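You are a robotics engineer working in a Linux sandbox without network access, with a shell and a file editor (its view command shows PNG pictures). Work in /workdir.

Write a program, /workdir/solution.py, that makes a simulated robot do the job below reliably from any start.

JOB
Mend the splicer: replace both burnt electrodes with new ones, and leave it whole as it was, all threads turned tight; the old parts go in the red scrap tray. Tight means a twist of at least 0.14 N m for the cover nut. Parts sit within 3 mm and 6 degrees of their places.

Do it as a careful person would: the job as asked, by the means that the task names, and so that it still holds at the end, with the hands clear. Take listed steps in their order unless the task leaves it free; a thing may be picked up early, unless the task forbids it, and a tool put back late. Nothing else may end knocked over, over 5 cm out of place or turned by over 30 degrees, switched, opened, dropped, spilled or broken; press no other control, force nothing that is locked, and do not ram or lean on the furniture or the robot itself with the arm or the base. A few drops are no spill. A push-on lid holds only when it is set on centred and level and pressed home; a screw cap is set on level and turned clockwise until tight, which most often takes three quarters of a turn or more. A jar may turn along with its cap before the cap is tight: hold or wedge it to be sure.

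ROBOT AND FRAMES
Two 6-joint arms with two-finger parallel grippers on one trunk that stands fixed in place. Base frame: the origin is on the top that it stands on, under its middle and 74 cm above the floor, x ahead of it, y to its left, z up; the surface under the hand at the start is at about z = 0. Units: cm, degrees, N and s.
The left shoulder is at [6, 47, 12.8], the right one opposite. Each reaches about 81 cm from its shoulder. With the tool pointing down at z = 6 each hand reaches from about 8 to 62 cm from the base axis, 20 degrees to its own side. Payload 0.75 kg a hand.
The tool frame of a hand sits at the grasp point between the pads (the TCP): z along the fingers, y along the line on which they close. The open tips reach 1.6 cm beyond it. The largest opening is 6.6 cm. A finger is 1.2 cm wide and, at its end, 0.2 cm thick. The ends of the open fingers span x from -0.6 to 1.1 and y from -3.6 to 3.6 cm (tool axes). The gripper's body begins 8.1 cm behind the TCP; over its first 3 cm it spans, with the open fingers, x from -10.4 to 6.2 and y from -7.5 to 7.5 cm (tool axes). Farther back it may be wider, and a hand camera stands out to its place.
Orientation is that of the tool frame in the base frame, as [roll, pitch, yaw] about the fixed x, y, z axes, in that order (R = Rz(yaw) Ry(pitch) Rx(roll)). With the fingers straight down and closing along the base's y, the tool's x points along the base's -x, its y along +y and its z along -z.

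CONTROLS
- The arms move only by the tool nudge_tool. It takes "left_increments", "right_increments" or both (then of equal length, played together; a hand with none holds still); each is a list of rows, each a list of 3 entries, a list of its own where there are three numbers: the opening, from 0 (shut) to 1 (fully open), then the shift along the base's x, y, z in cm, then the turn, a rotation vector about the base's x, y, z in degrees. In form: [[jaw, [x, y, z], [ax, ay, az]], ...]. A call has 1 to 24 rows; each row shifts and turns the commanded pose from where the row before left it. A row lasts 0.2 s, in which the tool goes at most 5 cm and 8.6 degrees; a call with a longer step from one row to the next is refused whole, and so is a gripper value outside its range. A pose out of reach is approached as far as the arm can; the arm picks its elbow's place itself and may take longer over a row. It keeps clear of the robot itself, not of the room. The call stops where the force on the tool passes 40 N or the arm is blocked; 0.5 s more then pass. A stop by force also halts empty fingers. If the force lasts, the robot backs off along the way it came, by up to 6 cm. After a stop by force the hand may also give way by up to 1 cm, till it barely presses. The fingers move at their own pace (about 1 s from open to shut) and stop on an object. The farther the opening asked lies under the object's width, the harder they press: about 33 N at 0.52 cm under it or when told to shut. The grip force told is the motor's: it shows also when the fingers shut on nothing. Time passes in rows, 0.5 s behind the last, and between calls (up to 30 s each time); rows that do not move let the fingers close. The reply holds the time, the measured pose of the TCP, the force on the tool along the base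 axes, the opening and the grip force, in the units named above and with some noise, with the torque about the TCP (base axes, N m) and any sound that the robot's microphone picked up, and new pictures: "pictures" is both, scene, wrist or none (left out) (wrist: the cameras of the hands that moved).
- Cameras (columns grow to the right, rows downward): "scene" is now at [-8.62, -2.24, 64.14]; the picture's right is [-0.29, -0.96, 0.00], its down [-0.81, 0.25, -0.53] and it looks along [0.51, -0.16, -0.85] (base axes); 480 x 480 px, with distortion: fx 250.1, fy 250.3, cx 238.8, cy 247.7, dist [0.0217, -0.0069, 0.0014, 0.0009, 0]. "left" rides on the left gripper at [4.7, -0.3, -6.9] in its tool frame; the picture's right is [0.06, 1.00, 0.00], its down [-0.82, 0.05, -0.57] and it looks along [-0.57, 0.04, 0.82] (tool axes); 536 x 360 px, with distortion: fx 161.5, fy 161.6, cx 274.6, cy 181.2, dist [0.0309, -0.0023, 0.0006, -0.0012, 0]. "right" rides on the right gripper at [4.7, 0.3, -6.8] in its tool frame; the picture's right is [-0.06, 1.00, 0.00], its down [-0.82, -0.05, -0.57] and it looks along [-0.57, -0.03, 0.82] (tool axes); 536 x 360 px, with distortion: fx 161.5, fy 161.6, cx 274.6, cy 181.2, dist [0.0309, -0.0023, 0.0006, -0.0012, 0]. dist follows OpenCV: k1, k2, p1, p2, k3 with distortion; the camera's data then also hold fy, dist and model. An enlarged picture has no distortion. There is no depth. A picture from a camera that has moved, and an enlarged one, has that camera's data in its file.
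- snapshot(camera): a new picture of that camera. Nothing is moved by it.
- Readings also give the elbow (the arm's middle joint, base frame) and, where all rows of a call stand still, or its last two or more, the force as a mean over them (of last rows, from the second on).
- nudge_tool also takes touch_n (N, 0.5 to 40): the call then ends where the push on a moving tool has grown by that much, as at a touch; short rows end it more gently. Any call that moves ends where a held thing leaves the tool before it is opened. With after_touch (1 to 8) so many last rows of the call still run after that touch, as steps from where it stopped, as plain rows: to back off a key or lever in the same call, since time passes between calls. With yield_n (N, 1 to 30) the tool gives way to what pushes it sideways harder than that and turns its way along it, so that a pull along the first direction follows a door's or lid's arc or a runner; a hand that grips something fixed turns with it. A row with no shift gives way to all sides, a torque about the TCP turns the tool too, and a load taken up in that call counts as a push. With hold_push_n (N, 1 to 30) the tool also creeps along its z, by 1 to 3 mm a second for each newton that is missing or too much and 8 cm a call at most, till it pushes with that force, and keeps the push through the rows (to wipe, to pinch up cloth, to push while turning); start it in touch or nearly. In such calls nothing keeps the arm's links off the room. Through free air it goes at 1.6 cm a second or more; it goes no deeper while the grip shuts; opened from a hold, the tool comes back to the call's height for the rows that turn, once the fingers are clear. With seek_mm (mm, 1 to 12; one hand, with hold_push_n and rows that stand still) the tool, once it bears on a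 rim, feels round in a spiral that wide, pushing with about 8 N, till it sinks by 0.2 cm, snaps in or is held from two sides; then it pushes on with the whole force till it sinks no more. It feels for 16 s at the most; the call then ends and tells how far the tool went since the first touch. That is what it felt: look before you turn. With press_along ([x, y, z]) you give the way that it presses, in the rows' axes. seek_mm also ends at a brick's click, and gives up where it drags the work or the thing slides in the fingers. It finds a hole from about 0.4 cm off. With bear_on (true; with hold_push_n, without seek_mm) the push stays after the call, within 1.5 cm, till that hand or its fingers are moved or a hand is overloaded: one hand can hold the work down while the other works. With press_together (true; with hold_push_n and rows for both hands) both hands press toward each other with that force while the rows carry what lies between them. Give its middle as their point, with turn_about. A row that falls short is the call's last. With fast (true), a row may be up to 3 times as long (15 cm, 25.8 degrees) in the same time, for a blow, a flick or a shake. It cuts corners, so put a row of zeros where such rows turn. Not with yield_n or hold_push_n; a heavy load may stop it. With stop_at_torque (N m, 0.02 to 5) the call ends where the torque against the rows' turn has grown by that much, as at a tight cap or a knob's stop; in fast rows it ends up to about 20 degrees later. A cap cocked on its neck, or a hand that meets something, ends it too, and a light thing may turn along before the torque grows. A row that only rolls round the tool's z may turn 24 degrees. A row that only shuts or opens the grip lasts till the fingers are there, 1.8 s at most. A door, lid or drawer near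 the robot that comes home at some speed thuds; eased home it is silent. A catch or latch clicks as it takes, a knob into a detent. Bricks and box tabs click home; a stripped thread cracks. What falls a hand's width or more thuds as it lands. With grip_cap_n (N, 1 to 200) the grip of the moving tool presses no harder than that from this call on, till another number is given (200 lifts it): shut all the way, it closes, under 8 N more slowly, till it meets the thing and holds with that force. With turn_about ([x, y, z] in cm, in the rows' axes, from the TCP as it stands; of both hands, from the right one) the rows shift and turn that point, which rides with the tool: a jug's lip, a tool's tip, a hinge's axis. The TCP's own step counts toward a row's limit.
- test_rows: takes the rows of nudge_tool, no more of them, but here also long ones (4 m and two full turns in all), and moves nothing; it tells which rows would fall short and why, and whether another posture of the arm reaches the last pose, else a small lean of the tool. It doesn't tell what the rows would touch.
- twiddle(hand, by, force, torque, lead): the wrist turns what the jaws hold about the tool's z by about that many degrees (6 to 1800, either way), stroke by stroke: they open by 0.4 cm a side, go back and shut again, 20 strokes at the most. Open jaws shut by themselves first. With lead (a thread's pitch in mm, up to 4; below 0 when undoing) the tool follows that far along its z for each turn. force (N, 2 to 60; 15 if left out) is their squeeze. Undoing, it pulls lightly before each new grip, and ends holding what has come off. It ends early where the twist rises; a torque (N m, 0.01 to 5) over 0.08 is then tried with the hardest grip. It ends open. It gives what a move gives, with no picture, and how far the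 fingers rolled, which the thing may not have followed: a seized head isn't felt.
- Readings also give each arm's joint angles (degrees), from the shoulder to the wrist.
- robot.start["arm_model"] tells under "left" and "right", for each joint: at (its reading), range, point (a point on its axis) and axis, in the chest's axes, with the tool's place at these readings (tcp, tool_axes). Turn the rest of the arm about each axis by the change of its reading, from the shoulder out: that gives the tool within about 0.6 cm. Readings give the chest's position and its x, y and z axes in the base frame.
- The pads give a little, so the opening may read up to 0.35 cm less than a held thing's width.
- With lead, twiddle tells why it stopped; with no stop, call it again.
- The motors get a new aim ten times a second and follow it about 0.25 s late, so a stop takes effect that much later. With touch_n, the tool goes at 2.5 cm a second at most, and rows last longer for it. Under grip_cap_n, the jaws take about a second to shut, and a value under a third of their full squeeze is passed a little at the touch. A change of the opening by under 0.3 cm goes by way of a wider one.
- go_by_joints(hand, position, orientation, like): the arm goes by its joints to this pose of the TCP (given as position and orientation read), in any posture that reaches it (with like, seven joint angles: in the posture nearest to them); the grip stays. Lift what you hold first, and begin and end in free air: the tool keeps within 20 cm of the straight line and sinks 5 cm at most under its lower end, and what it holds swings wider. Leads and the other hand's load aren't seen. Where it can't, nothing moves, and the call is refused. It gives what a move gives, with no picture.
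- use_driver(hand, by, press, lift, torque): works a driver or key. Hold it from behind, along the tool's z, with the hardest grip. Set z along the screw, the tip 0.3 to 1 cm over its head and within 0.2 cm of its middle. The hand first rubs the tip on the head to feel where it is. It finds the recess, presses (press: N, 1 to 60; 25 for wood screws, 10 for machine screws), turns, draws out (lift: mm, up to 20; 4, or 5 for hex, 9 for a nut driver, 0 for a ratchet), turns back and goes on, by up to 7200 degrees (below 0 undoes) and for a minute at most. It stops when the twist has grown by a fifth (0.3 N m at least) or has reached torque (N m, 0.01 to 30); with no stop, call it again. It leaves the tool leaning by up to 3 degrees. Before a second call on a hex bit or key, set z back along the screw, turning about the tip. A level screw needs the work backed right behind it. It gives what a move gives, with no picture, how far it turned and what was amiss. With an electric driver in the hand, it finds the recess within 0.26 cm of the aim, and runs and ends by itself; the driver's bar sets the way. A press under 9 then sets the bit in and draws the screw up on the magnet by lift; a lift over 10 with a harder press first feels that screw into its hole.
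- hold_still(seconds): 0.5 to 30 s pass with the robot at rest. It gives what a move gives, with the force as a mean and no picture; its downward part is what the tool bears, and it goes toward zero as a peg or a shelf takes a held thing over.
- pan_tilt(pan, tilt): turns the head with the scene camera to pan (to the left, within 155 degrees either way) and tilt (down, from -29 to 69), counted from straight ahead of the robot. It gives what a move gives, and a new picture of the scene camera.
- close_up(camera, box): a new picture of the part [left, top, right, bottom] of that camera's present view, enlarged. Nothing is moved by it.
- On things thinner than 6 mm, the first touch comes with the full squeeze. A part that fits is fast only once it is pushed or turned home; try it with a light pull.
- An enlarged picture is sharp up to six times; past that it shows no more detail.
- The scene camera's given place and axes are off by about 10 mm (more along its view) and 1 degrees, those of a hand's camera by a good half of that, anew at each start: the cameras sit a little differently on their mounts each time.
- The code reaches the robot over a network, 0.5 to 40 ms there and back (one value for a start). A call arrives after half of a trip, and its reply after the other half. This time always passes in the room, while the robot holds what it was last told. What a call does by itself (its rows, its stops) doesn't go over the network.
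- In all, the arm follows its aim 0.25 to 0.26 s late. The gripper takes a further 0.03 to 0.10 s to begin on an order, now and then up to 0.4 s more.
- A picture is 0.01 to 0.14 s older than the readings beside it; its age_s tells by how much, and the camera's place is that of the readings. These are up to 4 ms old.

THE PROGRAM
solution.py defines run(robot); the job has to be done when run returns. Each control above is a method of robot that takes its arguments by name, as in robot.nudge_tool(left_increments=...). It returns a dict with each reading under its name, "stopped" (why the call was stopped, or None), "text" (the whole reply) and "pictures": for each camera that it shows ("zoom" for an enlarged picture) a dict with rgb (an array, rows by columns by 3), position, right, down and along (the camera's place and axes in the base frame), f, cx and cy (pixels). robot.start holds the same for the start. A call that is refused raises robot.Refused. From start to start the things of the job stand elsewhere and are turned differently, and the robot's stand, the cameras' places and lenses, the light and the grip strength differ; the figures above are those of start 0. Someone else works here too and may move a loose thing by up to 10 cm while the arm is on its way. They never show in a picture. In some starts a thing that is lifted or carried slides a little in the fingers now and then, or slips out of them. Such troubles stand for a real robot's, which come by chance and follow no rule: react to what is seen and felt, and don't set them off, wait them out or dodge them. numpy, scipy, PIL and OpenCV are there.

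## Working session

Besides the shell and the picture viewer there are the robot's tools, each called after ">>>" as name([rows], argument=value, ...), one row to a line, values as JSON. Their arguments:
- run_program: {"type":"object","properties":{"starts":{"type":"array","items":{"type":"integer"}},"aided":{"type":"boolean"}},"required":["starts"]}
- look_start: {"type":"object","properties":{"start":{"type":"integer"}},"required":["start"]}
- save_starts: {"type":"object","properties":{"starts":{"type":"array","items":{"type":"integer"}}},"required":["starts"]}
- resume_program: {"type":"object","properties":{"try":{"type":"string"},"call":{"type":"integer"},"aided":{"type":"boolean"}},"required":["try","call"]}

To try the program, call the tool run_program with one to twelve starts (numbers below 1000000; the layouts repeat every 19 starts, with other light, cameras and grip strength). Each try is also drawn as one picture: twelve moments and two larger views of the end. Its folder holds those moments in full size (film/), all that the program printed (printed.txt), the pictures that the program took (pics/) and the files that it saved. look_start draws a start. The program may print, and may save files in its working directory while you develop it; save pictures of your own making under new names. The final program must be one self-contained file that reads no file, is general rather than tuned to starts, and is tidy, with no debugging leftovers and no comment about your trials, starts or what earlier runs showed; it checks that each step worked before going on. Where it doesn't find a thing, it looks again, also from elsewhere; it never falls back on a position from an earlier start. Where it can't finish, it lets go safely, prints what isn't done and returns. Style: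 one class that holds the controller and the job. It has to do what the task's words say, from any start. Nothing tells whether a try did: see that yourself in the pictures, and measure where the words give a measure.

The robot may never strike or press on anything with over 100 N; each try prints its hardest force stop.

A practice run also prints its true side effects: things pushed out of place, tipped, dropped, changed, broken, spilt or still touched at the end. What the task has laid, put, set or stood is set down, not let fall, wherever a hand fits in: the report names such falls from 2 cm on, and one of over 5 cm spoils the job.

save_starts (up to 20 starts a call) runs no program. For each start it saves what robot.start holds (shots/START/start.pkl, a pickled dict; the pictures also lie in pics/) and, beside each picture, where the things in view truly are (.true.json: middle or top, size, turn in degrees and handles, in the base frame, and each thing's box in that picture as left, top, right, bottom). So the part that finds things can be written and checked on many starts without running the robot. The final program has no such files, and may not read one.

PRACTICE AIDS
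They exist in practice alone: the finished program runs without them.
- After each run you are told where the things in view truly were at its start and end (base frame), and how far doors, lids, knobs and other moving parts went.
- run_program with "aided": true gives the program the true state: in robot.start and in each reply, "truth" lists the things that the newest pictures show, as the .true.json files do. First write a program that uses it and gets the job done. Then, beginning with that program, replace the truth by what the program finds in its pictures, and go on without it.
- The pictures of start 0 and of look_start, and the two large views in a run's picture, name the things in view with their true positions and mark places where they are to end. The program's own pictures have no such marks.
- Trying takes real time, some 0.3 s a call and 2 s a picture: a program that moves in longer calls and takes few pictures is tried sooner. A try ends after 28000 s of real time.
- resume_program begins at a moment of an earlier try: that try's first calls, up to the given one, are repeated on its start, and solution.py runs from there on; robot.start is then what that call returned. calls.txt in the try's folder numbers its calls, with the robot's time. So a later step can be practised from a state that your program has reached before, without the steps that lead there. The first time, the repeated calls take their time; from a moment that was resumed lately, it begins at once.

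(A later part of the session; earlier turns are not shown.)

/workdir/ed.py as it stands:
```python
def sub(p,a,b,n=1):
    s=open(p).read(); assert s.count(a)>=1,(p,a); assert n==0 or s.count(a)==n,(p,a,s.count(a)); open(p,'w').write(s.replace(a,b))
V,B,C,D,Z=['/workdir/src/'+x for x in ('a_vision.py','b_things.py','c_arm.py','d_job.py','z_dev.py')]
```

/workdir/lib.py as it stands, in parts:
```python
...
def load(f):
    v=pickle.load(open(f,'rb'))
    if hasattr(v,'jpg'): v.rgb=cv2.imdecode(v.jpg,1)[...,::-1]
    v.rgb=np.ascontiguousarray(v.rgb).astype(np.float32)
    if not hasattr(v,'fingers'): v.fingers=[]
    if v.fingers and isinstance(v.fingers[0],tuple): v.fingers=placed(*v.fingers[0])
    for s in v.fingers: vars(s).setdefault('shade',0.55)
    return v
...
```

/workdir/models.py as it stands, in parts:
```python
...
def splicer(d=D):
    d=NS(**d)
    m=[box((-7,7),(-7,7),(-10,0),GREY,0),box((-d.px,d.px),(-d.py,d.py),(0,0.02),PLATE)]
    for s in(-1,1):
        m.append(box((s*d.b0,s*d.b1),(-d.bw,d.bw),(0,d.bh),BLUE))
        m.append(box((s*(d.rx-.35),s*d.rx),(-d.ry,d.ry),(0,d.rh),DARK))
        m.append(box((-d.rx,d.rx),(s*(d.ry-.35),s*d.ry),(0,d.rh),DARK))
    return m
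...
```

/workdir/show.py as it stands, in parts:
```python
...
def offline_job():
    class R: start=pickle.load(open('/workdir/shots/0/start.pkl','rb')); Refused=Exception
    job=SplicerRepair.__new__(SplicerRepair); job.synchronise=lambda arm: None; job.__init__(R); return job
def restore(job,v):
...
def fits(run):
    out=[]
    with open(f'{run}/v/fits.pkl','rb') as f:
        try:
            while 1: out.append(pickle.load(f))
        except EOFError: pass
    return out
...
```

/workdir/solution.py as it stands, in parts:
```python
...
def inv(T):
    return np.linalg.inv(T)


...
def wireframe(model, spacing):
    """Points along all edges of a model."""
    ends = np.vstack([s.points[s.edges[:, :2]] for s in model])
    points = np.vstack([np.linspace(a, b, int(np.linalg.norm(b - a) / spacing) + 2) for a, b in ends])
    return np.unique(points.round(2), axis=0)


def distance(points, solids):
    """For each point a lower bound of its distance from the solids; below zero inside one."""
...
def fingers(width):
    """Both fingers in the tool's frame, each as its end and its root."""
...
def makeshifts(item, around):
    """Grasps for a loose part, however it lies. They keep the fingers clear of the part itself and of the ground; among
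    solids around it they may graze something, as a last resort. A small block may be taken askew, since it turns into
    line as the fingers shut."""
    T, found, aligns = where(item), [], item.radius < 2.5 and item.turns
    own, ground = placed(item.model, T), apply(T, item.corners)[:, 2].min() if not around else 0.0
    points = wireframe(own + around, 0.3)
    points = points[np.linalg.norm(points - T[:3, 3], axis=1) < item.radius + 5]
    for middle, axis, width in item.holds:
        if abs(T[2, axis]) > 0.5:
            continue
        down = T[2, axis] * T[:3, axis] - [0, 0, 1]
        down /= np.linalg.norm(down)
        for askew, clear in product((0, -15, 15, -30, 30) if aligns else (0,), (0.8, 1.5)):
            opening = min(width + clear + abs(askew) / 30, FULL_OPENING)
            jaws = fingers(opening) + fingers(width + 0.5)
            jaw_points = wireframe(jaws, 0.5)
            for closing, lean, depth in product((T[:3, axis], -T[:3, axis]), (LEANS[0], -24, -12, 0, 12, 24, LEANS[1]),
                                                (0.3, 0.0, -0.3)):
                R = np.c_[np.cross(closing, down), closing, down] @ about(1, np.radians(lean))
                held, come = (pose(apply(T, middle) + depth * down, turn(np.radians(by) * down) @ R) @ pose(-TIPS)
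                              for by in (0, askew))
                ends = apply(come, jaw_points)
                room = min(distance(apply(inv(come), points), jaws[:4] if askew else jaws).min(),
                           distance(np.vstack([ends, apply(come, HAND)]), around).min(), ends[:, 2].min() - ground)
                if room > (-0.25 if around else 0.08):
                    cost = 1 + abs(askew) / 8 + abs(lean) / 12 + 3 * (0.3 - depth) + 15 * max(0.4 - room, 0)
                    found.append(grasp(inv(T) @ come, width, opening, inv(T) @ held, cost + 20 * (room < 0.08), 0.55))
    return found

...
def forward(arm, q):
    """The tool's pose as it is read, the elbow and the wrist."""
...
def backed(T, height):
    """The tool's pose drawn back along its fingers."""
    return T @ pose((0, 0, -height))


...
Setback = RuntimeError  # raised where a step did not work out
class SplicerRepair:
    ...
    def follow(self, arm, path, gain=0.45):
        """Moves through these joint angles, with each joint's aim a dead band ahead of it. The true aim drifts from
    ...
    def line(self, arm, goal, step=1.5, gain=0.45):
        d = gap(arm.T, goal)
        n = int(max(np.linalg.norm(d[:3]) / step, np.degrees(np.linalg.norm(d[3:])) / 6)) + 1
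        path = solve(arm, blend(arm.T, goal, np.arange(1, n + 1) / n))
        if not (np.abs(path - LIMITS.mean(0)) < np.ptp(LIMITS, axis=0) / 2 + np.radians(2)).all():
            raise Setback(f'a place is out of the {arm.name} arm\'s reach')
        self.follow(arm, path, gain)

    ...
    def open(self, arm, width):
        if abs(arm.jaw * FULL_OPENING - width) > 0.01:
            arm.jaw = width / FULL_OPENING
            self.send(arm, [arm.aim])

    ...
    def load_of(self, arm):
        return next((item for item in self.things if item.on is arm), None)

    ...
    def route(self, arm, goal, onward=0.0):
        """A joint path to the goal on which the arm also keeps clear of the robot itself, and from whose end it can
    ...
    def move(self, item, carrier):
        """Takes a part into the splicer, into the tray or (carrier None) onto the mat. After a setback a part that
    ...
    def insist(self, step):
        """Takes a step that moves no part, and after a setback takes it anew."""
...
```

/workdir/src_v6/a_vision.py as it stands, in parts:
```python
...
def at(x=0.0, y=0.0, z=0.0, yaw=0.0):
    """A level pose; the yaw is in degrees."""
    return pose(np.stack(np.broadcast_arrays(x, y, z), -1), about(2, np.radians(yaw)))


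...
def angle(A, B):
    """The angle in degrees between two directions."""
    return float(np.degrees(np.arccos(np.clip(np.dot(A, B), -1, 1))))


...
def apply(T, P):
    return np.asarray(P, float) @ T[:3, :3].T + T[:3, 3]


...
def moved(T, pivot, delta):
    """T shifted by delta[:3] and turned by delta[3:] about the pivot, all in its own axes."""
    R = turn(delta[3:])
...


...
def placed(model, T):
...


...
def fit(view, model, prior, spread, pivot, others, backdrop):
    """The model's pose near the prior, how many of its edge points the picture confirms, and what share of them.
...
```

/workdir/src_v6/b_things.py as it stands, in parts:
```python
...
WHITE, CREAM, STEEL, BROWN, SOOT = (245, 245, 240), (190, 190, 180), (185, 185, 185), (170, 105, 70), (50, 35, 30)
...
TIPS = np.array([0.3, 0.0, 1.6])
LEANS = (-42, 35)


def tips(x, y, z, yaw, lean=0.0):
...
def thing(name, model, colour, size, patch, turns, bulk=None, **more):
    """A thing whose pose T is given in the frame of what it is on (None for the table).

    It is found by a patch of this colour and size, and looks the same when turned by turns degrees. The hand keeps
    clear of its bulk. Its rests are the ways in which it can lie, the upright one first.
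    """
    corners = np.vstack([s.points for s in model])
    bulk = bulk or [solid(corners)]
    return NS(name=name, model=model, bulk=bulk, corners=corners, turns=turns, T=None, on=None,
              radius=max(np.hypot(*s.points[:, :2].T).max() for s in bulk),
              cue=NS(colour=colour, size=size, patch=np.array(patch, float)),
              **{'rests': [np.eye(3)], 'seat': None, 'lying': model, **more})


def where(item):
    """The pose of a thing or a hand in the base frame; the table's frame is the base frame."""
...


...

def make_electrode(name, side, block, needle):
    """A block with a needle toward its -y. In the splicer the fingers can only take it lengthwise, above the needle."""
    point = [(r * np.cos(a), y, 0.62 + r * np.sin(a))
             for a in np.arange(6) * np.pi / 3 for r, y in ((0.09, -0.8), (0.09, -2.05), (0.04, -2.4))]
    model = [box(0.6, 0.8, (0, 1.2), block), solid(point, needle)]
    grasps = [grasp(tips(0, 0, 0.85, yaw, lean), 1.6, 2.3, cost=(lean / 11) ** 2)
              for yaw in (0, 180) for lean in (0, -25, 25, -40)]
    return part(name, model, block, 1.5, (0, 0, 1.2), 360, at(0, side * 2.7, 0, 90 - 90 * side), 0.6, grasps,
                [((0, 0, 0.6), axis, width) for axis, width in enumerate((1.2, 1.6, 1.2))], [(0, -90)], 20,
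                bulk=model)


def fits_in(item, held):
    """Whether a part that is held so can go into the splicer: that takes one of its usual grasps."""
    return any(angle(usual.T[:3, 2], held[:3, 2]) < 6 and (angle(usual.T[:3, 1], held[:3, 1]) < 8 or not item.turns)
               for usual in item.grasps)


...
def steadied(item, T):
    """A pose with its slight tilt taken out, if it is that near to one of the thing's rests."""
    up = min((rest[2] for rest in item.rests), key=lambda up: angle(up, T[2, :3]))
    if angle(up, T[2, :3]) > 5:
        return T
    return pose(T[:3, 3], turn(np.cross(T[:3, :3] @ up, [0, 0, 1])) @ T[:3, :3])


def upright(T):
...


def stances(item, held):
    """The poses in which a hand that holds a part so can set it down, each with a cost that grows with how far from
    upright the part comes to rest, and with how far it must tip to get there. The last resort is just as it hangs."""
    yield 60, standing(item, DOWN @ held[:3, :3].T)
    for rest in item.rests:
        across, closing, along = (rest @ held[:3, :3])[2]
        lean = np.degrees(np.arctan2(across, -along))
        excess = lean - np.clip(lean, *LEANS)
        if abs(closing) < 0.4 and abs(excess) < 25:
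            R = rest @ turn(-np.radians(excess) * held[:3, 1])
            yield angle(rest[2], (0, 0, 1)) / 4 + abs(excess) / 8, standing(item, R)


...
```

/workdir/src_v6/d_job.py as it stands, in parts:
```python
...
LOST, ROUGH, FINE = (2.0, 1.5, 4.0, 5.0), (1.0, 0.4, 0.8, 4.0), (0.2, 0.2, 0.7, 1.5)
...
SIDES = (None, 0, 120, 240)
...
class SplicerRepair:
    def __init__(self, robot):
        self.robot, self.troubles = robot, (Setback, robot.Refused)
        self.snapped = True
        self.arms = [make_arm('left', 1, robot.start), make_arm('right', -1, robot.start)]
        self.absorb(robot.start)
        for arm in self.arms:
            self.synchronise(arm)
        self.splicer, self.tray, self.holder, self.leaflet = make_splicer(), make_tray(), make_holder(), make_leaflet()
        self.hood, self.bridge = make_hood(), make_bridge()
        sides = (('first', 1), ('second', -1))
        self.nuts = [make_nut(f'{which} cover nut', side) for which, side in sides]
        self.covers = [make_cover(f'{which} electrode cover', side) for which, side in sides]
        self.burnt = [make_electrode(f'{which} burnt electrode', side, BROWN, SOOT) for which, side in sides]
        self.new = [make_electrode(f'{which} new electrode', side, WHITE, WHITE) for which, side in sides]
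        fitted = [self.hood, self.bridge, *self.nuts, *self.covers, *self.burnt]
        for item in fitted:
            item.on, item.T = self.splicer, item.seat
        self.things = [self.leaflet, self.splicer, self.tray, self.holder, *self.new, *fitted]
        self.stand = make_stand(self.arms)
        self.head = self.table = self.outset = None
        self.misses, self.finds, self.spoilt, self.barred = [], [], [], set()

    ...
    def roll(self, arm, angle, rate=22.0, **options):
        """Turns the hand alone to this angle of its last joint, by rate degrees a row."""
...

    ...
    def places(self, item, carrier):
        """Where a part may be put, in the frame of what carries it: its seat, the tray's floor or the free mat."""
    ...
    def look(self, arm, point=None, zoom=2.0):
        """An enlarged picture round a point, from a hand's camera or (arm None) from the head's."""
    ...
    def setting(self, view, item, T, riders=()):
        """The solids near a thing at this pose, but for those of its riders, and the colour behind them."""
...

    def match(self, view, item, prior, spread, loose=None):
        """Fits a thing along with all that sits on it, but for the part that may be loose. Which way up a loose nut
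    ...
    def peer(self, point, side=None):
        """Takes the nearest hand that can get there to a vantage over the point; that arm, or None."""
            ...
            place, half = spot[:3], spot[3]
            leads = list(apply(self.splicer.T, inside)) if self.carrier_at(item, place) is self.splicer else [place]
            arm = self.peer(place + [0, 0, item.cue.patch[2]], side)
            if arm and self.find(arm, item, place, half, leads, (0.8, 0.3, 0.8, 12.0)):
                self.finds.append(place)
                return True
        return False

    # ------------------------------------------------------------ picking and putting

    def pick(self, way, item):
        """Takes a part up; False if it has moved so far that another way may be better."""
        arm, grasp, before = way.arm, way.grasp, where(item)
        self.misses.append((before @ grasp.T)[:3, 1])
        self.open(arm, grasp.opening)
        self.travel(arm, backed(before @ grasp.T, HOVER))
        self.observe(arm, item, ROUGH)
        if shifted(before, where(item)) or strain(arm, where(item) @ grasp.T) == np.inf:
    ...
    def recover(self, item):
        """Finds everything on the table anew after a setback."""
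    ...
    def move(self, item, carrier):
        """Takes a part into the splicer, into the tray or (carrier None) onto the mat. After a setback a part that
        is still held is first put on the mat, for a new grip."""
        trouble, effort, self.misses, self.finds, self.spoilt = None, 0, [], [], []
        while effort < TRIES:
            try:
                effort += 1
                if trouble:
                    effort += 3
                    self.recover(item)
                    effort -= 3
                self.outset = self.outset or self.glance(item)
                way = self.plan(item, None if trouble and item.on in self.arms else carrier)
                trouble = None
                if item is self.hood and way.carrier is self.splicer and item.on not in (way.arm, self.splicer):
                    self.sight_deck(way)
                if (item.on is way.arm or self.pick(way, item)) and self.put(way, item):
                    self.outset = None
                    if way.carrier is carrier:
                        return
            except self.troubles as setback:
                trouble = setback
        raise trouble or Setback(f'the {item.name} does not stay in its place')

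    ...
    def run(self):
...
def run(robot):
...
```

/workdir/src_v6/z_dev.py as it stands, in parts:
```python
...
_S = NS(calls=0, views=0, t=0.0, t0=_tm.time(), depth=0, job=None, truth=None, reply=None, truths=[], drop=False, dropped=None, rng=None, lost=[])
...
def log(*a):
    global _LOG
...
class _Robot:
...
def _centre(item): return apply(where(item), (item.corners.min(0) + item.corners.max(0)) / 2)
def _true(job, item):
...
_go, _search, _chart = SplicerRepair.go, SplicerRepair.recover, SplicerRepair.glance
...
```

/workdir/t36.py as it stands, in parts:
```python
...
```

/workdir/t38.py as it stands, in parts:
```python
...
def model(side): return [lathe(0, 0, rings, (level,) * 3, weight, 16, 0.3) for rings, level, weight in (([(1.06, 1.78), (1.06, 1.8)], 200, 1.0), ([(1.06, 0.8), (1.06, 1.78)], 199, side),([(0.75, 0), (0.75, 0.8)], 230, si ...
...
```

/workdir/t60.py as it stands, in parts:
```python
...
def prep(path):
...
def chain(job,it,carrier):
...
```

View /workdir/pics/k47.png

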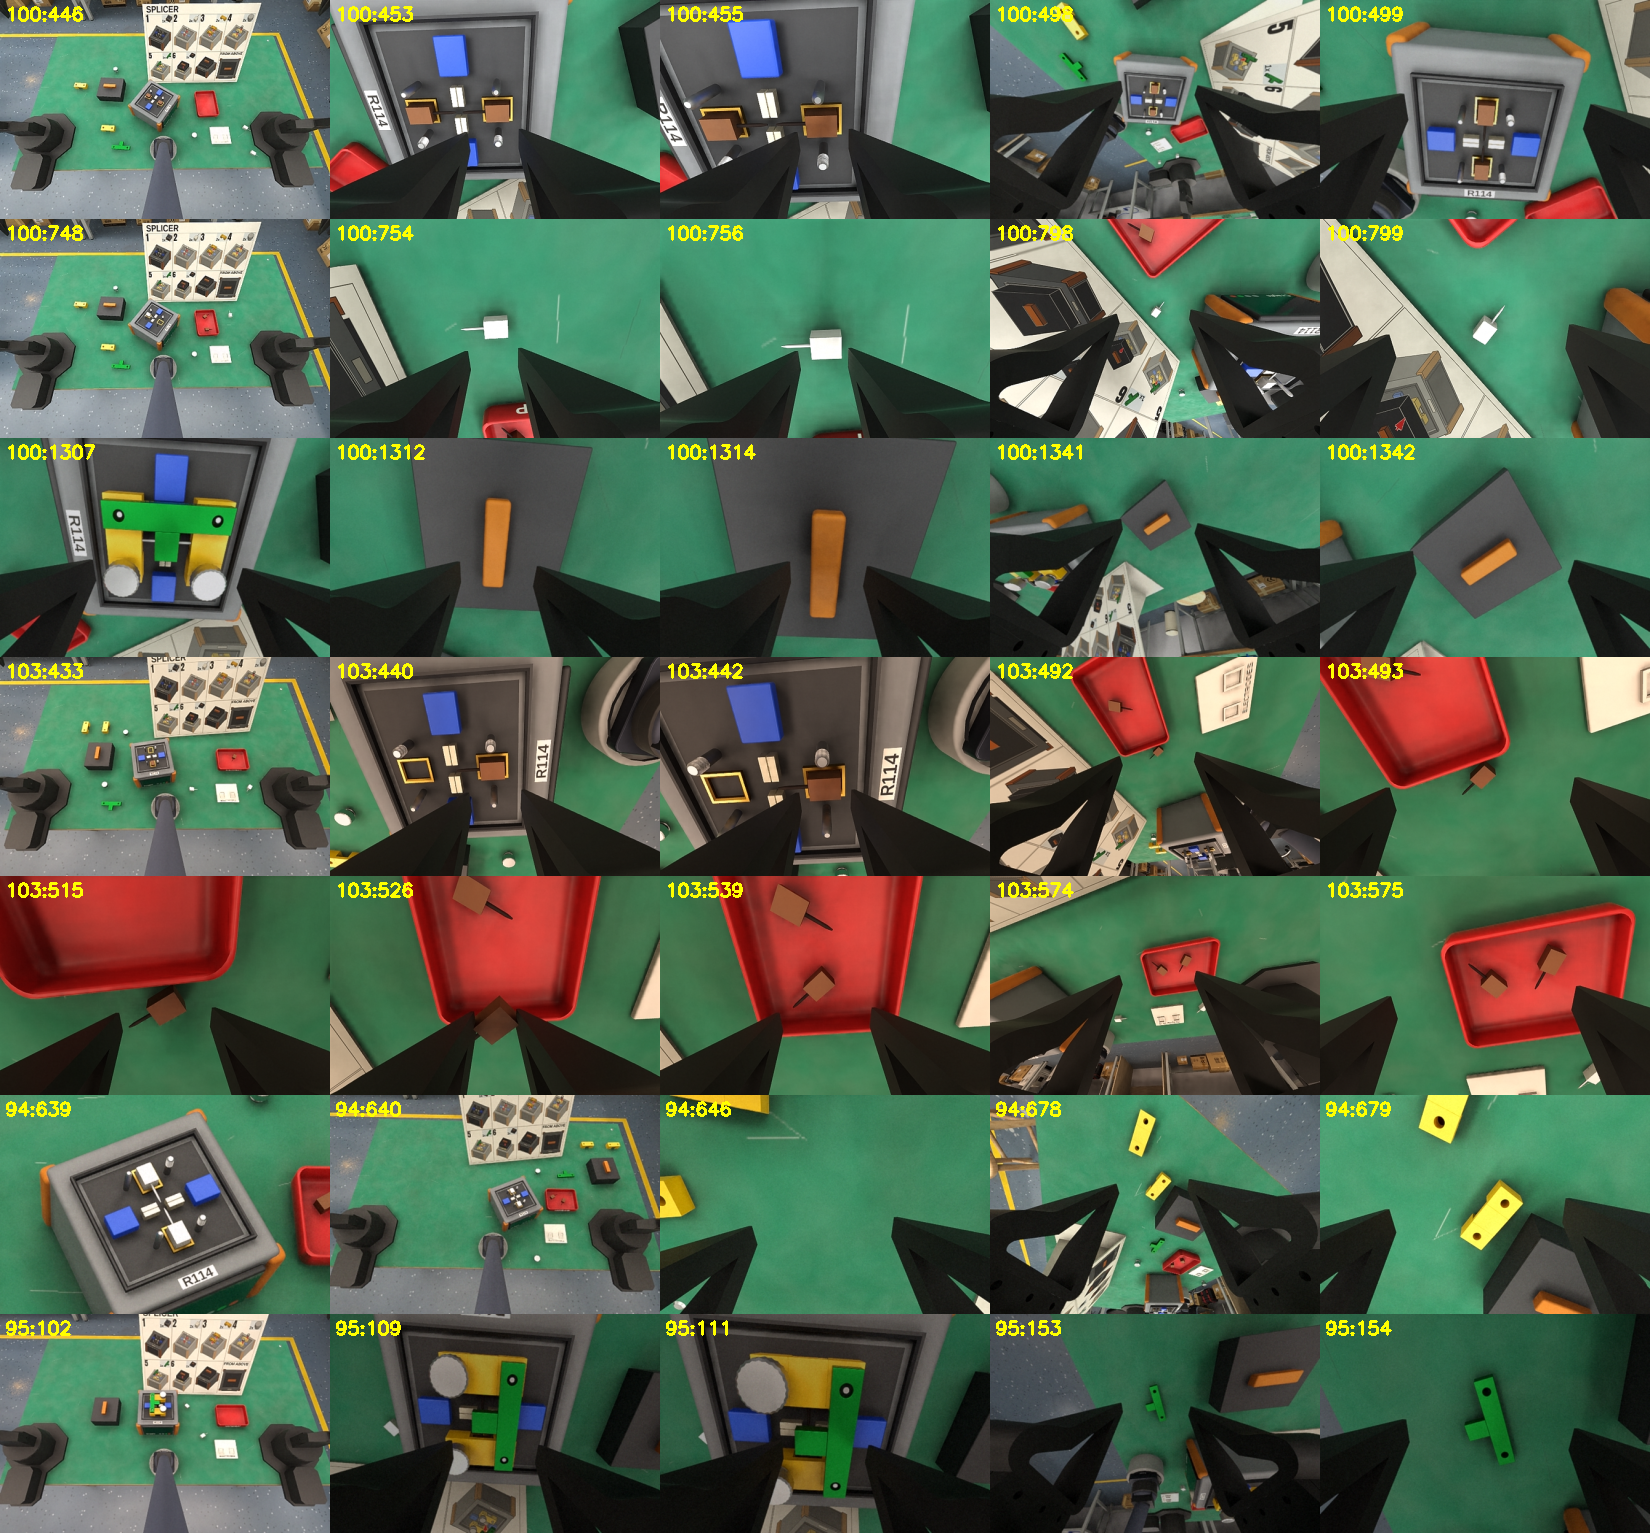

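View /workdir/pics/k48.png

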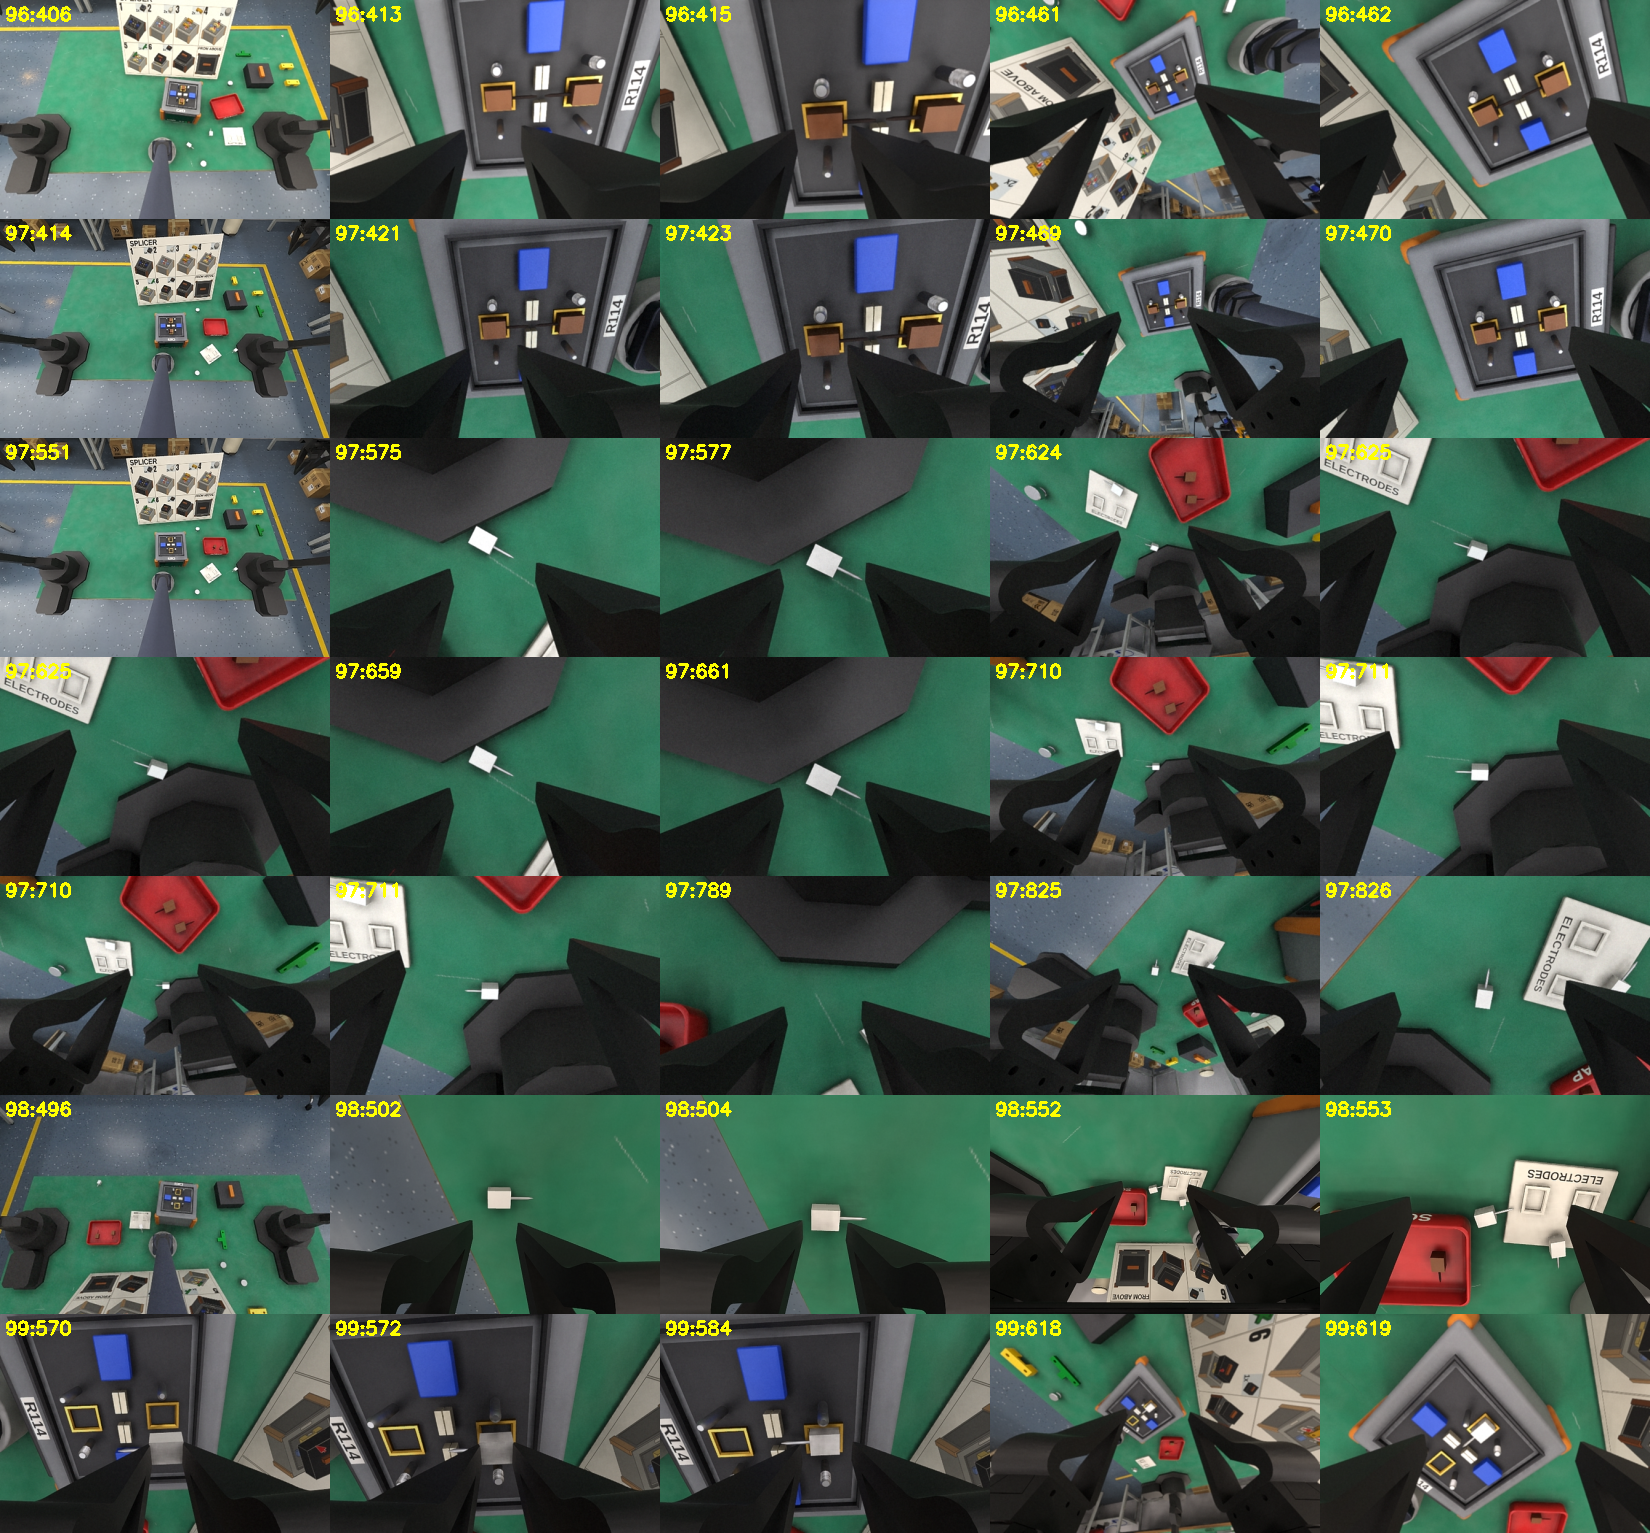

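```bash
cd /workdir && grep -h "SETBACK" runs/046_start*/log.txt | sed -E 's/^ *[0-9]+ +[0-9]+ +[0-9]+ +//; s/way\([^)]*\)//' | cut -c1-150 | sort | uniq -c | sort -rn | head -30
python3 - <<'E'
from ed import *
sub(B,"""LEANS = (-42, 35)
""","""LEANS = (-42, 35)
NEEDLE = np.array([0, -0.8, 0.68])  # where an electrode's needle leaves its block, a little over the middle
""")
sub(B,"""'seat': None, 'lying': model, **more})""","""'rolls': [], 'seat': None, 'lying': model, **more})""")
sub(B,"""    clear of its bulk. Its rests are the ways in which it can lie, the upright one first.
""","""    clear of its bulk. Its rests are the ways in which it can lie, the upright one first; after one of its rolls it
    lies on another side, but still looks upright.
""")
sub(B,"""    point = [(r * np.cos(a), y, 0.62 + r * np.sin(a))
             for a in np.arange(6) * np.pi / 3 for r, y in ((0.09, -0.8), (0.09, -2.05), (0.04, -2.4))]
""","""    point = [NEEDLE + (r * np.cos(a), -out, r * np.sin(a))
             for a in np.arange(6) * np.pi / 3 for r, out in ((0.09, 0), (0.09, 1.25), (0.04, 1.6))]
""")
sub(B,"""                [((0, 0, 0.6), axis, width) for axis, width in enumerate((1.2, 1.6, 1.2))], [(0, -90)], 20,
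                bulk=model)
""","""                [((0, 0, 0.6), 0, 1.2), ((0, 0, NEEDLE[2]), 1, 1.6), ((0, 0, 0.6), 2, 1.2)], [(0, -90)], 20, bulk=model,
                rolls=[moved(np.eye(4), (0, 0, 0.6), np.radians([0, 0, 0, 0, by, 0])) for by in rolls])
""")
sub(B,"def make_electrode(name, side, block, needle):","def make_electrode(name, side, block, needle, rolls=()):")
sub(B,"""    up = min((rest[2] for rest in item.rests), key=lambda up: angle(up, T[2, :3]))""",
"""    up = min((rest[2, :3] for rest in item.rests + item.rolls), key=lambda up: angle(up, T[2, :3]))""")
sub(B,"""    for rest in item.rests:
        across""","""    for rest in item.rests + [roll[:3, :3] for roll in item.rolls]:
        across""")
sub(D,"""side, WHITE, WHITE) for which""","""side, WHITE, WHITE, (90, 180, 270)) for which""")
E
cat > t94.py <<'E'
from show import *
from multiprocessing import Pool
def measure(view,item,T,others,backdrop,sp=(0.1,0.1,2.0,2.0)):
    block=fit(view,item.model[:1],T,(0.15,0.15,1.5,1.5),item.cue.patch,others,backdrop)
    needle=fit(view,item.model[1:],block.T,sp,NEEDLE,others+placed(item.model[:1],block.T),backdrop)
    across=np.cross(block.T[:3,1],view.T[:3,3]-block.T[:3,3]); across/=np.linalg.norm(across)
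    e=np.array([(apply(block.T@roll,NEEDLE)-apply(needle.T,NEEDLE))@across for roll in [np.eye(4)]+item.rolls])
    return e,block,needle,block.T[:3,:3].T@across
def one(run):
    job=offline_job(); out=[]
    try: F=fits(run)
    except Exception: return out
    for n,name,prior,spread,loose,T,q in F:
        if 'new el' not in name or q<.8 or spread[3] not in (1.5,4.0,2.0): continue
        v=load(f'{run}/v/{n:03d}.pkl')
        if not v.arm or not v.truth: continue
        names=restore(job,v); it=names[name]
        if it.on is job.splicer or T[2,3]>3 or abs(T[2,2])<.98 or it.on in job.arms: continue
        c=apply(T,(0,-.8,.6)); tr=[t for t in v.truth if t['name']=='new electrode' and 'centre' in t]
        if not tr: continue
        t=min(tr,key=lambda t:np.linalg.norm(t['centre']-c))
        if np.linalg.norm(t['centre']-c)>2.5: continue
        e,b,nd,d=measure(v,it,T,*job.setting(v,it,T))
        out.append((run[-11:],n,t['tilt'],e,b.quality,nd.quality,nd.support,d,it.on and it.on.name))
    return out
if __name__=='__main__':
    rows=sum(Pool(2).map(one,sorted(glob.glob('runs/048_*'))),[])
    for on in (None,'electrode holder'):
        R=[r for r in rows if r[2]<5 and r[8]==on]; G=[r for r in R if r[4]>.8 and r[5]>.7]
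        e=np.array([r[3][0]*np.sign(r[7][2]) for r in G]); print(on,len(R),len(G),e.mean().round(3),e.std().round(3),np.percentile(e,[0,2,10,50,90,98,100]).round(3).tolist())
    for r in rows:
        if r[2]>5: print(r[0],r[1],r[2],(r[3]*100).round(1),'%.2f %.2f %d'%r[4:7],r[7])
E
python3 t94.py
```

```text
      6 SETBACK in plan second new electrode splicer : there is no way to take the second new electrode to its place
      3 SETBACK in pick  first new electrode : the first new electrode is not where it was
      2 SETBACK in plan mirror bridge None : there is no way to take the mirror bridge to its place
      1 SETBACK in travel left [ 43.39 -12.49  14.51 -26.17 -33.66 -71.21] : there is no free way for the left arm
      1 SETBACK in slide_in left first new electrode  : the first new electrode does not go into its seat
      1 SETBACK in slide_in left first electrode cover  : the first electrode cover does not go into its seat
      1 SETBACK in shut right first burnt electrode g1.6 : the fingers did not get hold of the first burnt electrode
      1 SETBACK in set_down  first burnt electrode  : a place is out of the right arm's reach
      1 SETBACK in plan second burnt electrode scrap tray : there is no way to take the second burnt electrode to its place
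      1 SETBACK in pick  second new electrode : the second new electrode is not where it was
      1 SETBACK in pick  first new electrode : the fingers met something on their way to the first new electrode
      1 SETBACK in pick  first cover nut : the first cover nut is not where it was
      1 SETBACK in follow right (7, 6) 0.45 : the right arm was stopped: stopped in row 8 (right hand): the held thing left the tool; the commanded pose is no
      1 SETBACK in follow right (52, 6) : the right arm was stopped: stopped in row 16 (right hand): the held thing left the tool; the commanded pose is now t
      1 SETBACK in follow right (22, 6) : the right hand did not get to where it was sent
      1 SETBACK in follow left (23, 6) : the left arm was stopped: stopped in row 12 (left hand): the held thing left the tool; the commanded pose is now the 
      1 SETBACK in follow left (17, 6) : the left arm was stopped: stopped in row 15 (left hand): the held thing left the tool; the commanded pose is now the 
      1 SETBACK in check_hold right v342 first cover nut : the first cover nut is not seen in the fingers
      1 SETBACK in check_hold right v328 first cover nut : the first cover nut is not seen in the fingers
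      1 SETBACK in check_hold right v327 first cover nut : the first cover nut is not seen in the fingers
      1 SETBACK in check_hold right v313 first cover nut : the first cover nut is not seen in the fingers
      1 SETBACK in check_hold right v299 first cover nut : the first cover nut is not seen in the fingers
      1 SETBACK in check_hold right v285 first cover nut : the first cover nut is not seen in the fingers
      1 SETBACK in check_hold right v271 first cover nut : the first cover nut is not seen in the fingers
      1 SETBACK in check_hold right v257 first cover nut : the first cover nut is not seen in the fingers
      1 SETBACK in check_hold right v243 first cover nut : the first cover nut is not seen in the fingers
      1 SETBACK in check_hold right v229 first cover nut : the first cover nut is not seen in the fingers
      1 SETBACK in check_hold right v215 first cover nut : the first cover nut is not seen in the fingers
      1 SETBACK in check_hold right v201 first cover nut : the first cover nut is not seen in the fingers
      1 SETBACK in check_hold right v187 first cover nut : the first cover nut is not seen in the fingers
None 57 51 0.0 0.011 [-0.037, -0.023, -0.012, 0.002, 0.012, 0.016, 0.02]
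electrode holder 2 2 -0.022 0.001 [-0.023, -0.023, -0.023, -0.022, -0.021, -0.021, -0.021]
048_start70 168 90 [ -2.2   1.5  -9.3 -12.9] 0.98 1.00 28 [ 0.9  -0.    0.44]
048_start70 169 90 [ -2.    0.5 -10.5 -13. ] 0.94 0.86 34 [ 0.84 -0.    0.54]
048_start70 171 90 [ -3.4  -0.6 -11.6 -14.4] 0.97 1.00 27 [ 0.86 -0.    0.51]
048_start70 174 90 [ -5.6   0.1  -9.8 -15.4] 0.99 1.00 29 [0.97 0.   0.26]
048_start70 175 90 [ -4.8  -0.4 -10.8 -15.2] 0.90 1.00 33 [ 0.93 -0.    0.37]
048_start72 519 90 [ 5.8 13.8  5.7 -2.2] 0.98 1.00 20 [ 1.   -0.    0.01]
048_start72 522 90 [ 6.3 11.6  1.7 -3.7] 1.00 0.96 25 [0.96 0.   0.29]
048_start72 523 90 [ 7.2 11.6  1.2 -3.2] 1.00 1.00 30 [ 0.93 -0.    0.37]
048_start77 150 90 [ 6.6 12.3  2.5 -3.1] 1.00 0.95 21 [0.97 0.   0.26]
048_start77 151 90 [ 7.1 12.   1.8 -3.1] 0.98 0.92 38 [0.94 0.   0.33]
048_start77 182 90 [ 7.4 13.3  3.7 -2.2] 0.98 1.00 22 [0.97 0.   0.23]
048_start77 183 90 [ 7.6 12.5  2.4 -2.6] 0.98 0.92 39 [ 0.95 -0.    0.33]
```

```bash
cd /workdir && python3 - <<'E'
from ed import *
sub(B,"""def fits_in(item, held):""","""def needle_misses(view, item, T, others, backdrop):
    \"\"\"How far the needle in a picture lies from where it should if an electrode has this pose, and if it has that pose
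    after each of its rolls. An unclear picture gives zeros.\"\"\"
    body, point = item.model[:1], item.model[1:]
    block = fit(view, body, T, (0.15, 0.15, 1.5, 1.5), item.cue.patch, others, backdrop)
    needle = fit(view, point, block.T, (0.1, 0.1, 2.0, 2.0), NEEDLE, others + placed(body, block.T), backdrop)
    across = np.cross(block.T[:3, 1], view.T[:3, 3] - block.T[:3, 3])
    misses = [apply(block.T @ roll, NEEDLE) - apply(needle.T, NEEDLE) for roll in (np.eye(4), *item.rolls)]
    return misses @ across / np.linalg.norm(across) * (min(block.quality, needle.quality) > 0.7)


def fits_in(item, held):""")
sub(D,"""    # ------------------------------------------------------------ picking and putting
""","""    def check_roll(self, item):
        \"\"\"Looks at an electrode from all round to tell on which side it lies; that shows only by its needle.\"\"\"
        middle, errors = apply(where(item), NEEDLE), np.zeros(1 + len(item.rolls))
        for side in SIDES[1:]:
            if arm := self.peer(middle, side):
                T = self.match(self.look(arm, middle, 2.5), item, where(item), ROUGH).T
                view = self.look(arm, apply(T, NEEDLE), 5.0)
                errors += needle_misses(view, item, T, *self.setting(view, item, T)) ** 2
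        item.T = item.T @ (np.eye(4), *item.rolls)[errors.argmin()]

    # ------------------------------------------------------------ picking and putting
""")
sub(D,"""        trouble, effort, self.misses, self.finds, self.spoilt = None, 0, [], [], []
""","""        trouble, effort, may_be_rolled = None, 0, False
        self.misses, self.finds, self.spoilt = [], [], []
""")
sub(D,"""                    effort += 3
                    self.recover(item)
                    effort -= 3
""","""                    effort, may_be_rolled = effort + 3, bool(item.rolls)
                    self.recover(item)
                    effort -= 3
                if may_be_rolled and item.on not in (self.splicer, *self.arms):
                    self.check_roll(item)
""")
E
cat > t95.py <<'E'
from t60 import *
import random
for path in (glob.glob('runs/048_start71/state10_*')[0],glob.glob('runs/048_start80/state10_*')[0]):
  for k in range(4):
    job=prep(path); it=job.new[0]; fresh_=make_electrode('x',1,WHITE,WHITE,(90,180,270))
    vars(it).update({a:b for a,b in vars(fresh_).items() if a not in ('T','on','seat','name')})
    for t in job.things: vars(t).setdefault('rolls',[])
    P=job.places(it,None); P=P[np.linalg.norm(P[:,:2,3]-job.splicer.T[:2,3],axis=1)<28]; T=P[random.randrange(len(P))]@at(yaw=random.uniform(0,90))
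    it.on,it.T=None,T@it.rolls[k%3]; print(path[5:17],six(T).round(),k%3); chain(job,it,job.splicer)
E
time python3 t95.py
```

```text
048_start71/ [  24.   14.    0.   -0.   -0. -175.] 0
   first new electrode left 24.8 grasp [ -0.3   0.    0.7  26.6 -64.4 -17.3] w1.6 to None [18. 17.  0.  0. 24.  0.] [11] 7s
   first new electrode left 16.9 grasp [-0.   0.   0.6  0.  -0.  90. ] w1.2 to None [  6.  14.   0.   0.   0. 180.] [11] 7s
   first new electrode left 7.6 grasp [0.  0.  0.8 0.  0.  0. ] w1.6 to splicer [0. 3. 0. 0. 0. 0.] [2] 0s
048_start71/ [ 21.  23.   0.   0.   0. 137.] 1
   first new electrode left 43.7 grasp [   0.    -0.     0.6  107.3 -107.3   33.8] w1.2 to None [  27.   14.    1.   -0. -141.  112.] [11] 6s
   first new electrode left 38.3 grasp [ -0.    0.3   0.7  69.7  90.9 -72.3] w1.2 to None [  6.  14.   1. -69.  69. -69.] [11] 6s
   first new electrode left 23.1 grasp [ -0.    0.    0.6  21.  -65.6  94.8] w1.2 to None [ 27.  14.   0.  -0. -20. 179.] [11] 7s
   first new electrode left 15.8 grasp [  -0.     0.1    0.3    9.1   11.9 -104.5] w1.2 to None [  6.  14.   0.  -0.  -0. -90.] [11] 7s
048_start71/ [ 15.  17.   0.   0.   0. -71.] 2
   first new electrode left 22.7 grasp [  0.3  -0.    0.7 -14.1  47.7  -6.3] w1.6 to None [ 21.  17.   0.  -0. -13.  -0.] [11] 5s
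   first new electrode left 17.4 grasp [ 0.   0.   0.6 -0.   0.  75. ] w1.2 to None [  6.  14.   0.   0.   0. 180.] [11] 6s
   first new electrode left 7.6 grasp [0.  0.  0.8 0.  0.  0. ] w1.6 to splicer [0. 3. 0. 0. 0. 0.] [2] 0s
048_start71/ [ 15.  23.   0.   0.   0. -64.] 0
   first new electrode left 22.1 grasp [ -0.3   0.    0.7 -13.8 -54.7   7.2] w1.6 to None [ 27.  17.   0.  10.  10. -90.] [11] 6s
   first new electrode left 16.4 grasp [ 0.   0.   0.6  0.  -0.  90. ] w1.2 to None [  6.  14.   0.   0.   0. 180.] [11] 5s
   first new electrode left 7.6 grasp [0.  0.  0.8 0.  0.  0. ] w1.6 to splicer [0. 3. 0. 0. 0. 0.] [2] 0s
048_start80/ [ -3. -10.   0.   0.   0.  50.] 0
   first new electrode right 47.6 grasp [  -0.3   -0.     0.7 -147.6  -10.1   76.8] w1.6 to None [ 24. -28.   1. -69.  69.  69.] [11] 4s
   first new electrode right 30.6 grasp [ -0.3   0.    0.7 -13.3 -65.6   8.6] w1.6 to None [ 30. -34.   0.   0.  24.   0.] [11] 3s
   first new electrode right 21.6 grasp [ -0.    0.    0.6  -0.   -0.  -90. ] w1.2 to None [ 24. -28.   0.   0.   0.  90.] [11] 3s
   first new electrode right 10.7 grasp [0.  0.  0.8 0.  0.  0. ] w1.6 to splicer [0. 3. 0. 0. 0. 0.] [10] 3s
048_start80/ [   0.   11.    0.   -0.   -0. -134.] 1
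   first new electrode left 42.1 grasp [  -0.    -0.     0.3   91.1 -118.7   28.7] w1.2 to None [  45.   44.    1. -103.    0.   -0.] [11] 4s
   first new electrode left 33.9 grasp [  0.    0.3   0.7  86.3  66.2 -52.7] w1.2 to None [ 33.  47.   1. -90.   0.   0.] [11] 3s
   first new electrode left 17.7 grasp [ -0.    0.    0.6  52.5 -31.3  75. ] w1.2 to None [ 45.  44.   0. -13.   0.   0.] [11] 3s
   first new electrode left 11.3 grasp [  0.    0.1   0.3  11.1   8.5 -74.7] w1.2 to None [33. 47.  0.  0.  0.  0.] [11] 3s
048_start80/ [ 6. 29.  0.  0.  0. 85.] 2
   first new electrode left 19.3 grasp [  0.3   0.    0.7  93.   18.9 143.3] w1.6 to None [ 45.  32.   0.  19. -19.  89.] [11] 3s
   first new electrode left 14.3 grasp [-0.1 -0.   0.4  6.3 23.4 29.6] w1.6 to None [33. 47.  0.  0.  0.  0.] [11] 3s
   first new electrode left 0.4 grasp [0.  0.  0.8 0.  0.  0. ] w1.6 to splicer [0. 3. 0. 0. 0. 0.] [2] 0s
048_start80/ [   6.  -10.    0.   -0.   -0. -135.] 0
   first new electrode right 28.6 grasp [ -0.3   0.    0.7 -13.3 -65.6   8.6] w1.6 to None [ 24. -28.   0. -19.  19.  89.] [11] 4s
   first new electrode right 23.3 grasp [-0.   0.   0.9 -0.   0.  75. ] w1.2 to None [  3. -13.   0.  -0.  -0. -90.] [11] 4s
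   first new electrode right 12.0 grasp [0.  0.  0.8 0.  0.  0. ] w1.6 to splicer [0. 3. 0. 0. 0. 0.] [10] 4s
real	1m47.014s
user	3m17.121s
sys	0m5.769s
```

```bash
cd /workdir && python3 - <<'E'
from ed import *
sub(B,"""    points = wireframe(own + around, 0.3)
    points = points[np.linalg.norm(points - T[:3, 3], axis=1) < item.radius + 5]
""","""    own_points, points = wireframe(own, 0.3), wireframe(own + around, 0.3)
    points = points[np.linalg.norm(points - T[:3, 3], axis=1) < item.radius + 5]
""")
sub(B,"""            jaws = fingers(opening) + fingers(width + 0.5)
            jaw_points = wireframe(jaws, 0.5)
""","""            wide, narrow = fingers(opening), fingers(width + 0.5)
            jaw_points = wireframe(wide + narrow, 0.5)
""")
sub(B,"""                room = min(distance(apply(inv(come), points), jaws[:4] if askew else jaws).min(),
""","""                room = min(distance(apply(inv(come), points), wide).min(),
                           distance(apply(inv(held), own_points if askew else points), narrow).min(),
""")
E
cat > src/zz_roll.py <<'E'

_plan, _check = SplicerRepair.plan, SplicerRepair.check_roll
def _verdict(self, item, tag):
    t = _true(self, item)
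    log('ROLL', tag, 'believed tilt %.0f' % angle(where(item)[:3, 2], (0, 0, 1)), 'true', t and (t['tilt'], t['centre']), _centre(item))
    return t
def _check2(self, item):
    log('> check_roll'); _check(self, item); _verdict(self, item, 'checked')
_misses = needle_misses
def needle_misses(view, item, T, others, backdrop):
    e = _misses(view, item, T, others, backdrop); log('  misses v%d' % view.n, (100 * e).round(1))
    with open('v/fits.pkl', 'ab') as f: _pk.dump((view.n, item.name, T, (0, 0, 0, 99), None, T, 1.0), f)
    return e
class _Done(Exception): pass
def _plan2(self, item, carrier):
    way = _plan(self, item, carrier)
    if way.carrier is self.splicer and _S.dropped:
        t = _verdict(self, item, 'FINAL'); print('final', t and t['tilt']); raise _Done
    return way
def _go3(self, arm, goal):
    item = self.load_of(arm)
    if not (item and _S.drop): return _go(self, arm, goal)
    _S.drop = False; path = self.route(arm, goal)
    if path is None: raise Setback('no way')
    far = np.linalg.norm(forward(arm, path)[0][:, :2, 3] - self.splicer.T[:2, 3], axis=1) > 15
    n = max(int(np.argmin(np.r_[far, False])), 2)
    self.follow(arm, path[1:_S.rng.integers(max(n // 2, 2), n + 1)])
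    log('DROP', item.name, 'from', _centre(item))
    self.open(arm, min(arm.width + 1.5, 6.6)); self.line(arm, backed(arm.T, 1.0)); self.open(arm, 0.0); self.robot.hold_still(seconds=2)
    _S.dropped = item; _S.truths = []
    raise Setback('dev drop')
SplicerRepair.plan, SplicerRepair.check_roll, SplicerRepair.go = _plan2, _check2, _go3
def run(robot):
    _S.rng = np.random.default_rng(int(abs(robot.start['pictures']['scene']['rgb'].sum())))
    job = SplicerRepair(_Robot(robot))
    try:
        job.insist(job.prepare)
        for k in range(8):
            if _tm.time() - _S.t0 > WALL: break
            log('=====', k); _S.setbacks = 0; _S.dropped = None; _S.drop = True
            try: job.move(job.new[k % 2], job.splicer)
            except _Done: job.outset = None
    except Exception: log(_tb.format_exc()); print(_tb.format_exc()[-300:])
E
cat src/[a-d]_*.py src/z_dev.py src/zz_roll.py > solution.py; printf "LAST = None\nRESUME = ''\nWALL = 560\n" >> solution.py; python3 -m py_compile solution.py
r=$(grep -l "did not get hold of the first burnt" runs/046_start*/log.txt); echo $r; n=$(grep "did not get hold of the first burnt" $r | awk '{print $1}'); ./lg.sh $(basename $(dirname $r)) $((n-22)) $((n+1)); python3 t31.py $(dirname $r) $((n-10)) $n 2>&1 | tail -12
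```

```text
runs/046_start84/log.txt
416 - plan first burnt el scrap tray = 
416 > pick first burnt el
420 - travel right [18.98 5.22 16.17 0. -0. 101.37] 
421 match v99 splicer q 0.93 d 2.9 [16.95 5.13 10.04 0.39 1.05 -76.9] shift [0.62 0.45 -0.28]
421 match v99 first burnt el q 1.00 d 0.7 [19.64 5.56 10.15 -0.52 -0.31 -78.39] shift [-0.02 -0.06 0.12]
421 < pick = False 
423 - plan first burnt el scrap tray = 
423 > pick first burnt el
426 - travel right [19.65 5.62 16. -0.52 -0.31 -78.39] 
427 match v100 splicer q 0.90 d 0.5 [16.96 4.91 9.99 0.06 0.6 -76.7] shift [-0.07 -0.1 -0.04]
427 match v100 first burnt el q 0.94 d 1.0 [19.64 5.55 10.14 -0.05 0.7 -76.47] shift [0.02 0.14 0.05]
429 match v101 splicer q 0.85 d 1.1 [17.06 4.78 9.94 0.6 -0.07 -76.08] shift [0.05 -0.08 -0.03]
429 match v101 first burnt el q 0.80 d 0.1 [19.64 5.47 10.06 -0.07 0.44 -75.62] shift [-0.01 -0. -0.07]
430 - settle right [19.64 5.47 12.21 -0. 0. -75.62] calls 1 err [-0.08 0.03 -0.04]
434 - lower right [19.64 5.47 10.91 -0. 0. -75.62] 0.50 = 0.23 calls 4 err [-0.04 0.04 -0.04]
436 - settle right [19.64 5.47 11.14 -0. 0. -75.62] calls 2 err [0.05 -0.01 -0.11]
438 SETBACK in shut right first burnt el g1.6 : the fingers did not get hold of the first burnt el
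438 > recover first burnt el
Traceback (most recent call last):
  File "/workdir/t31.py", line 12, in <module>
    for c,name,aim0,q0,aims,q,jaw,w,F,M,ja in sends(sys.argv[1]):
                                              ~~~~~^^^^^^^^^^^^^
  File "/workdir/t31.py", line 5, in sends
    with open(f'/workdir/runs/{run}/sends.pkl','rb') as f:
         ~~~~^^^^^^^^^^^^^^^^^^^^^^^^^^^^^^^^^^^^^^^
FileNotFoundError: [Errno 2] No such file or directory: '/workdir/runs/runs/046_start84/sends.pkl'
```

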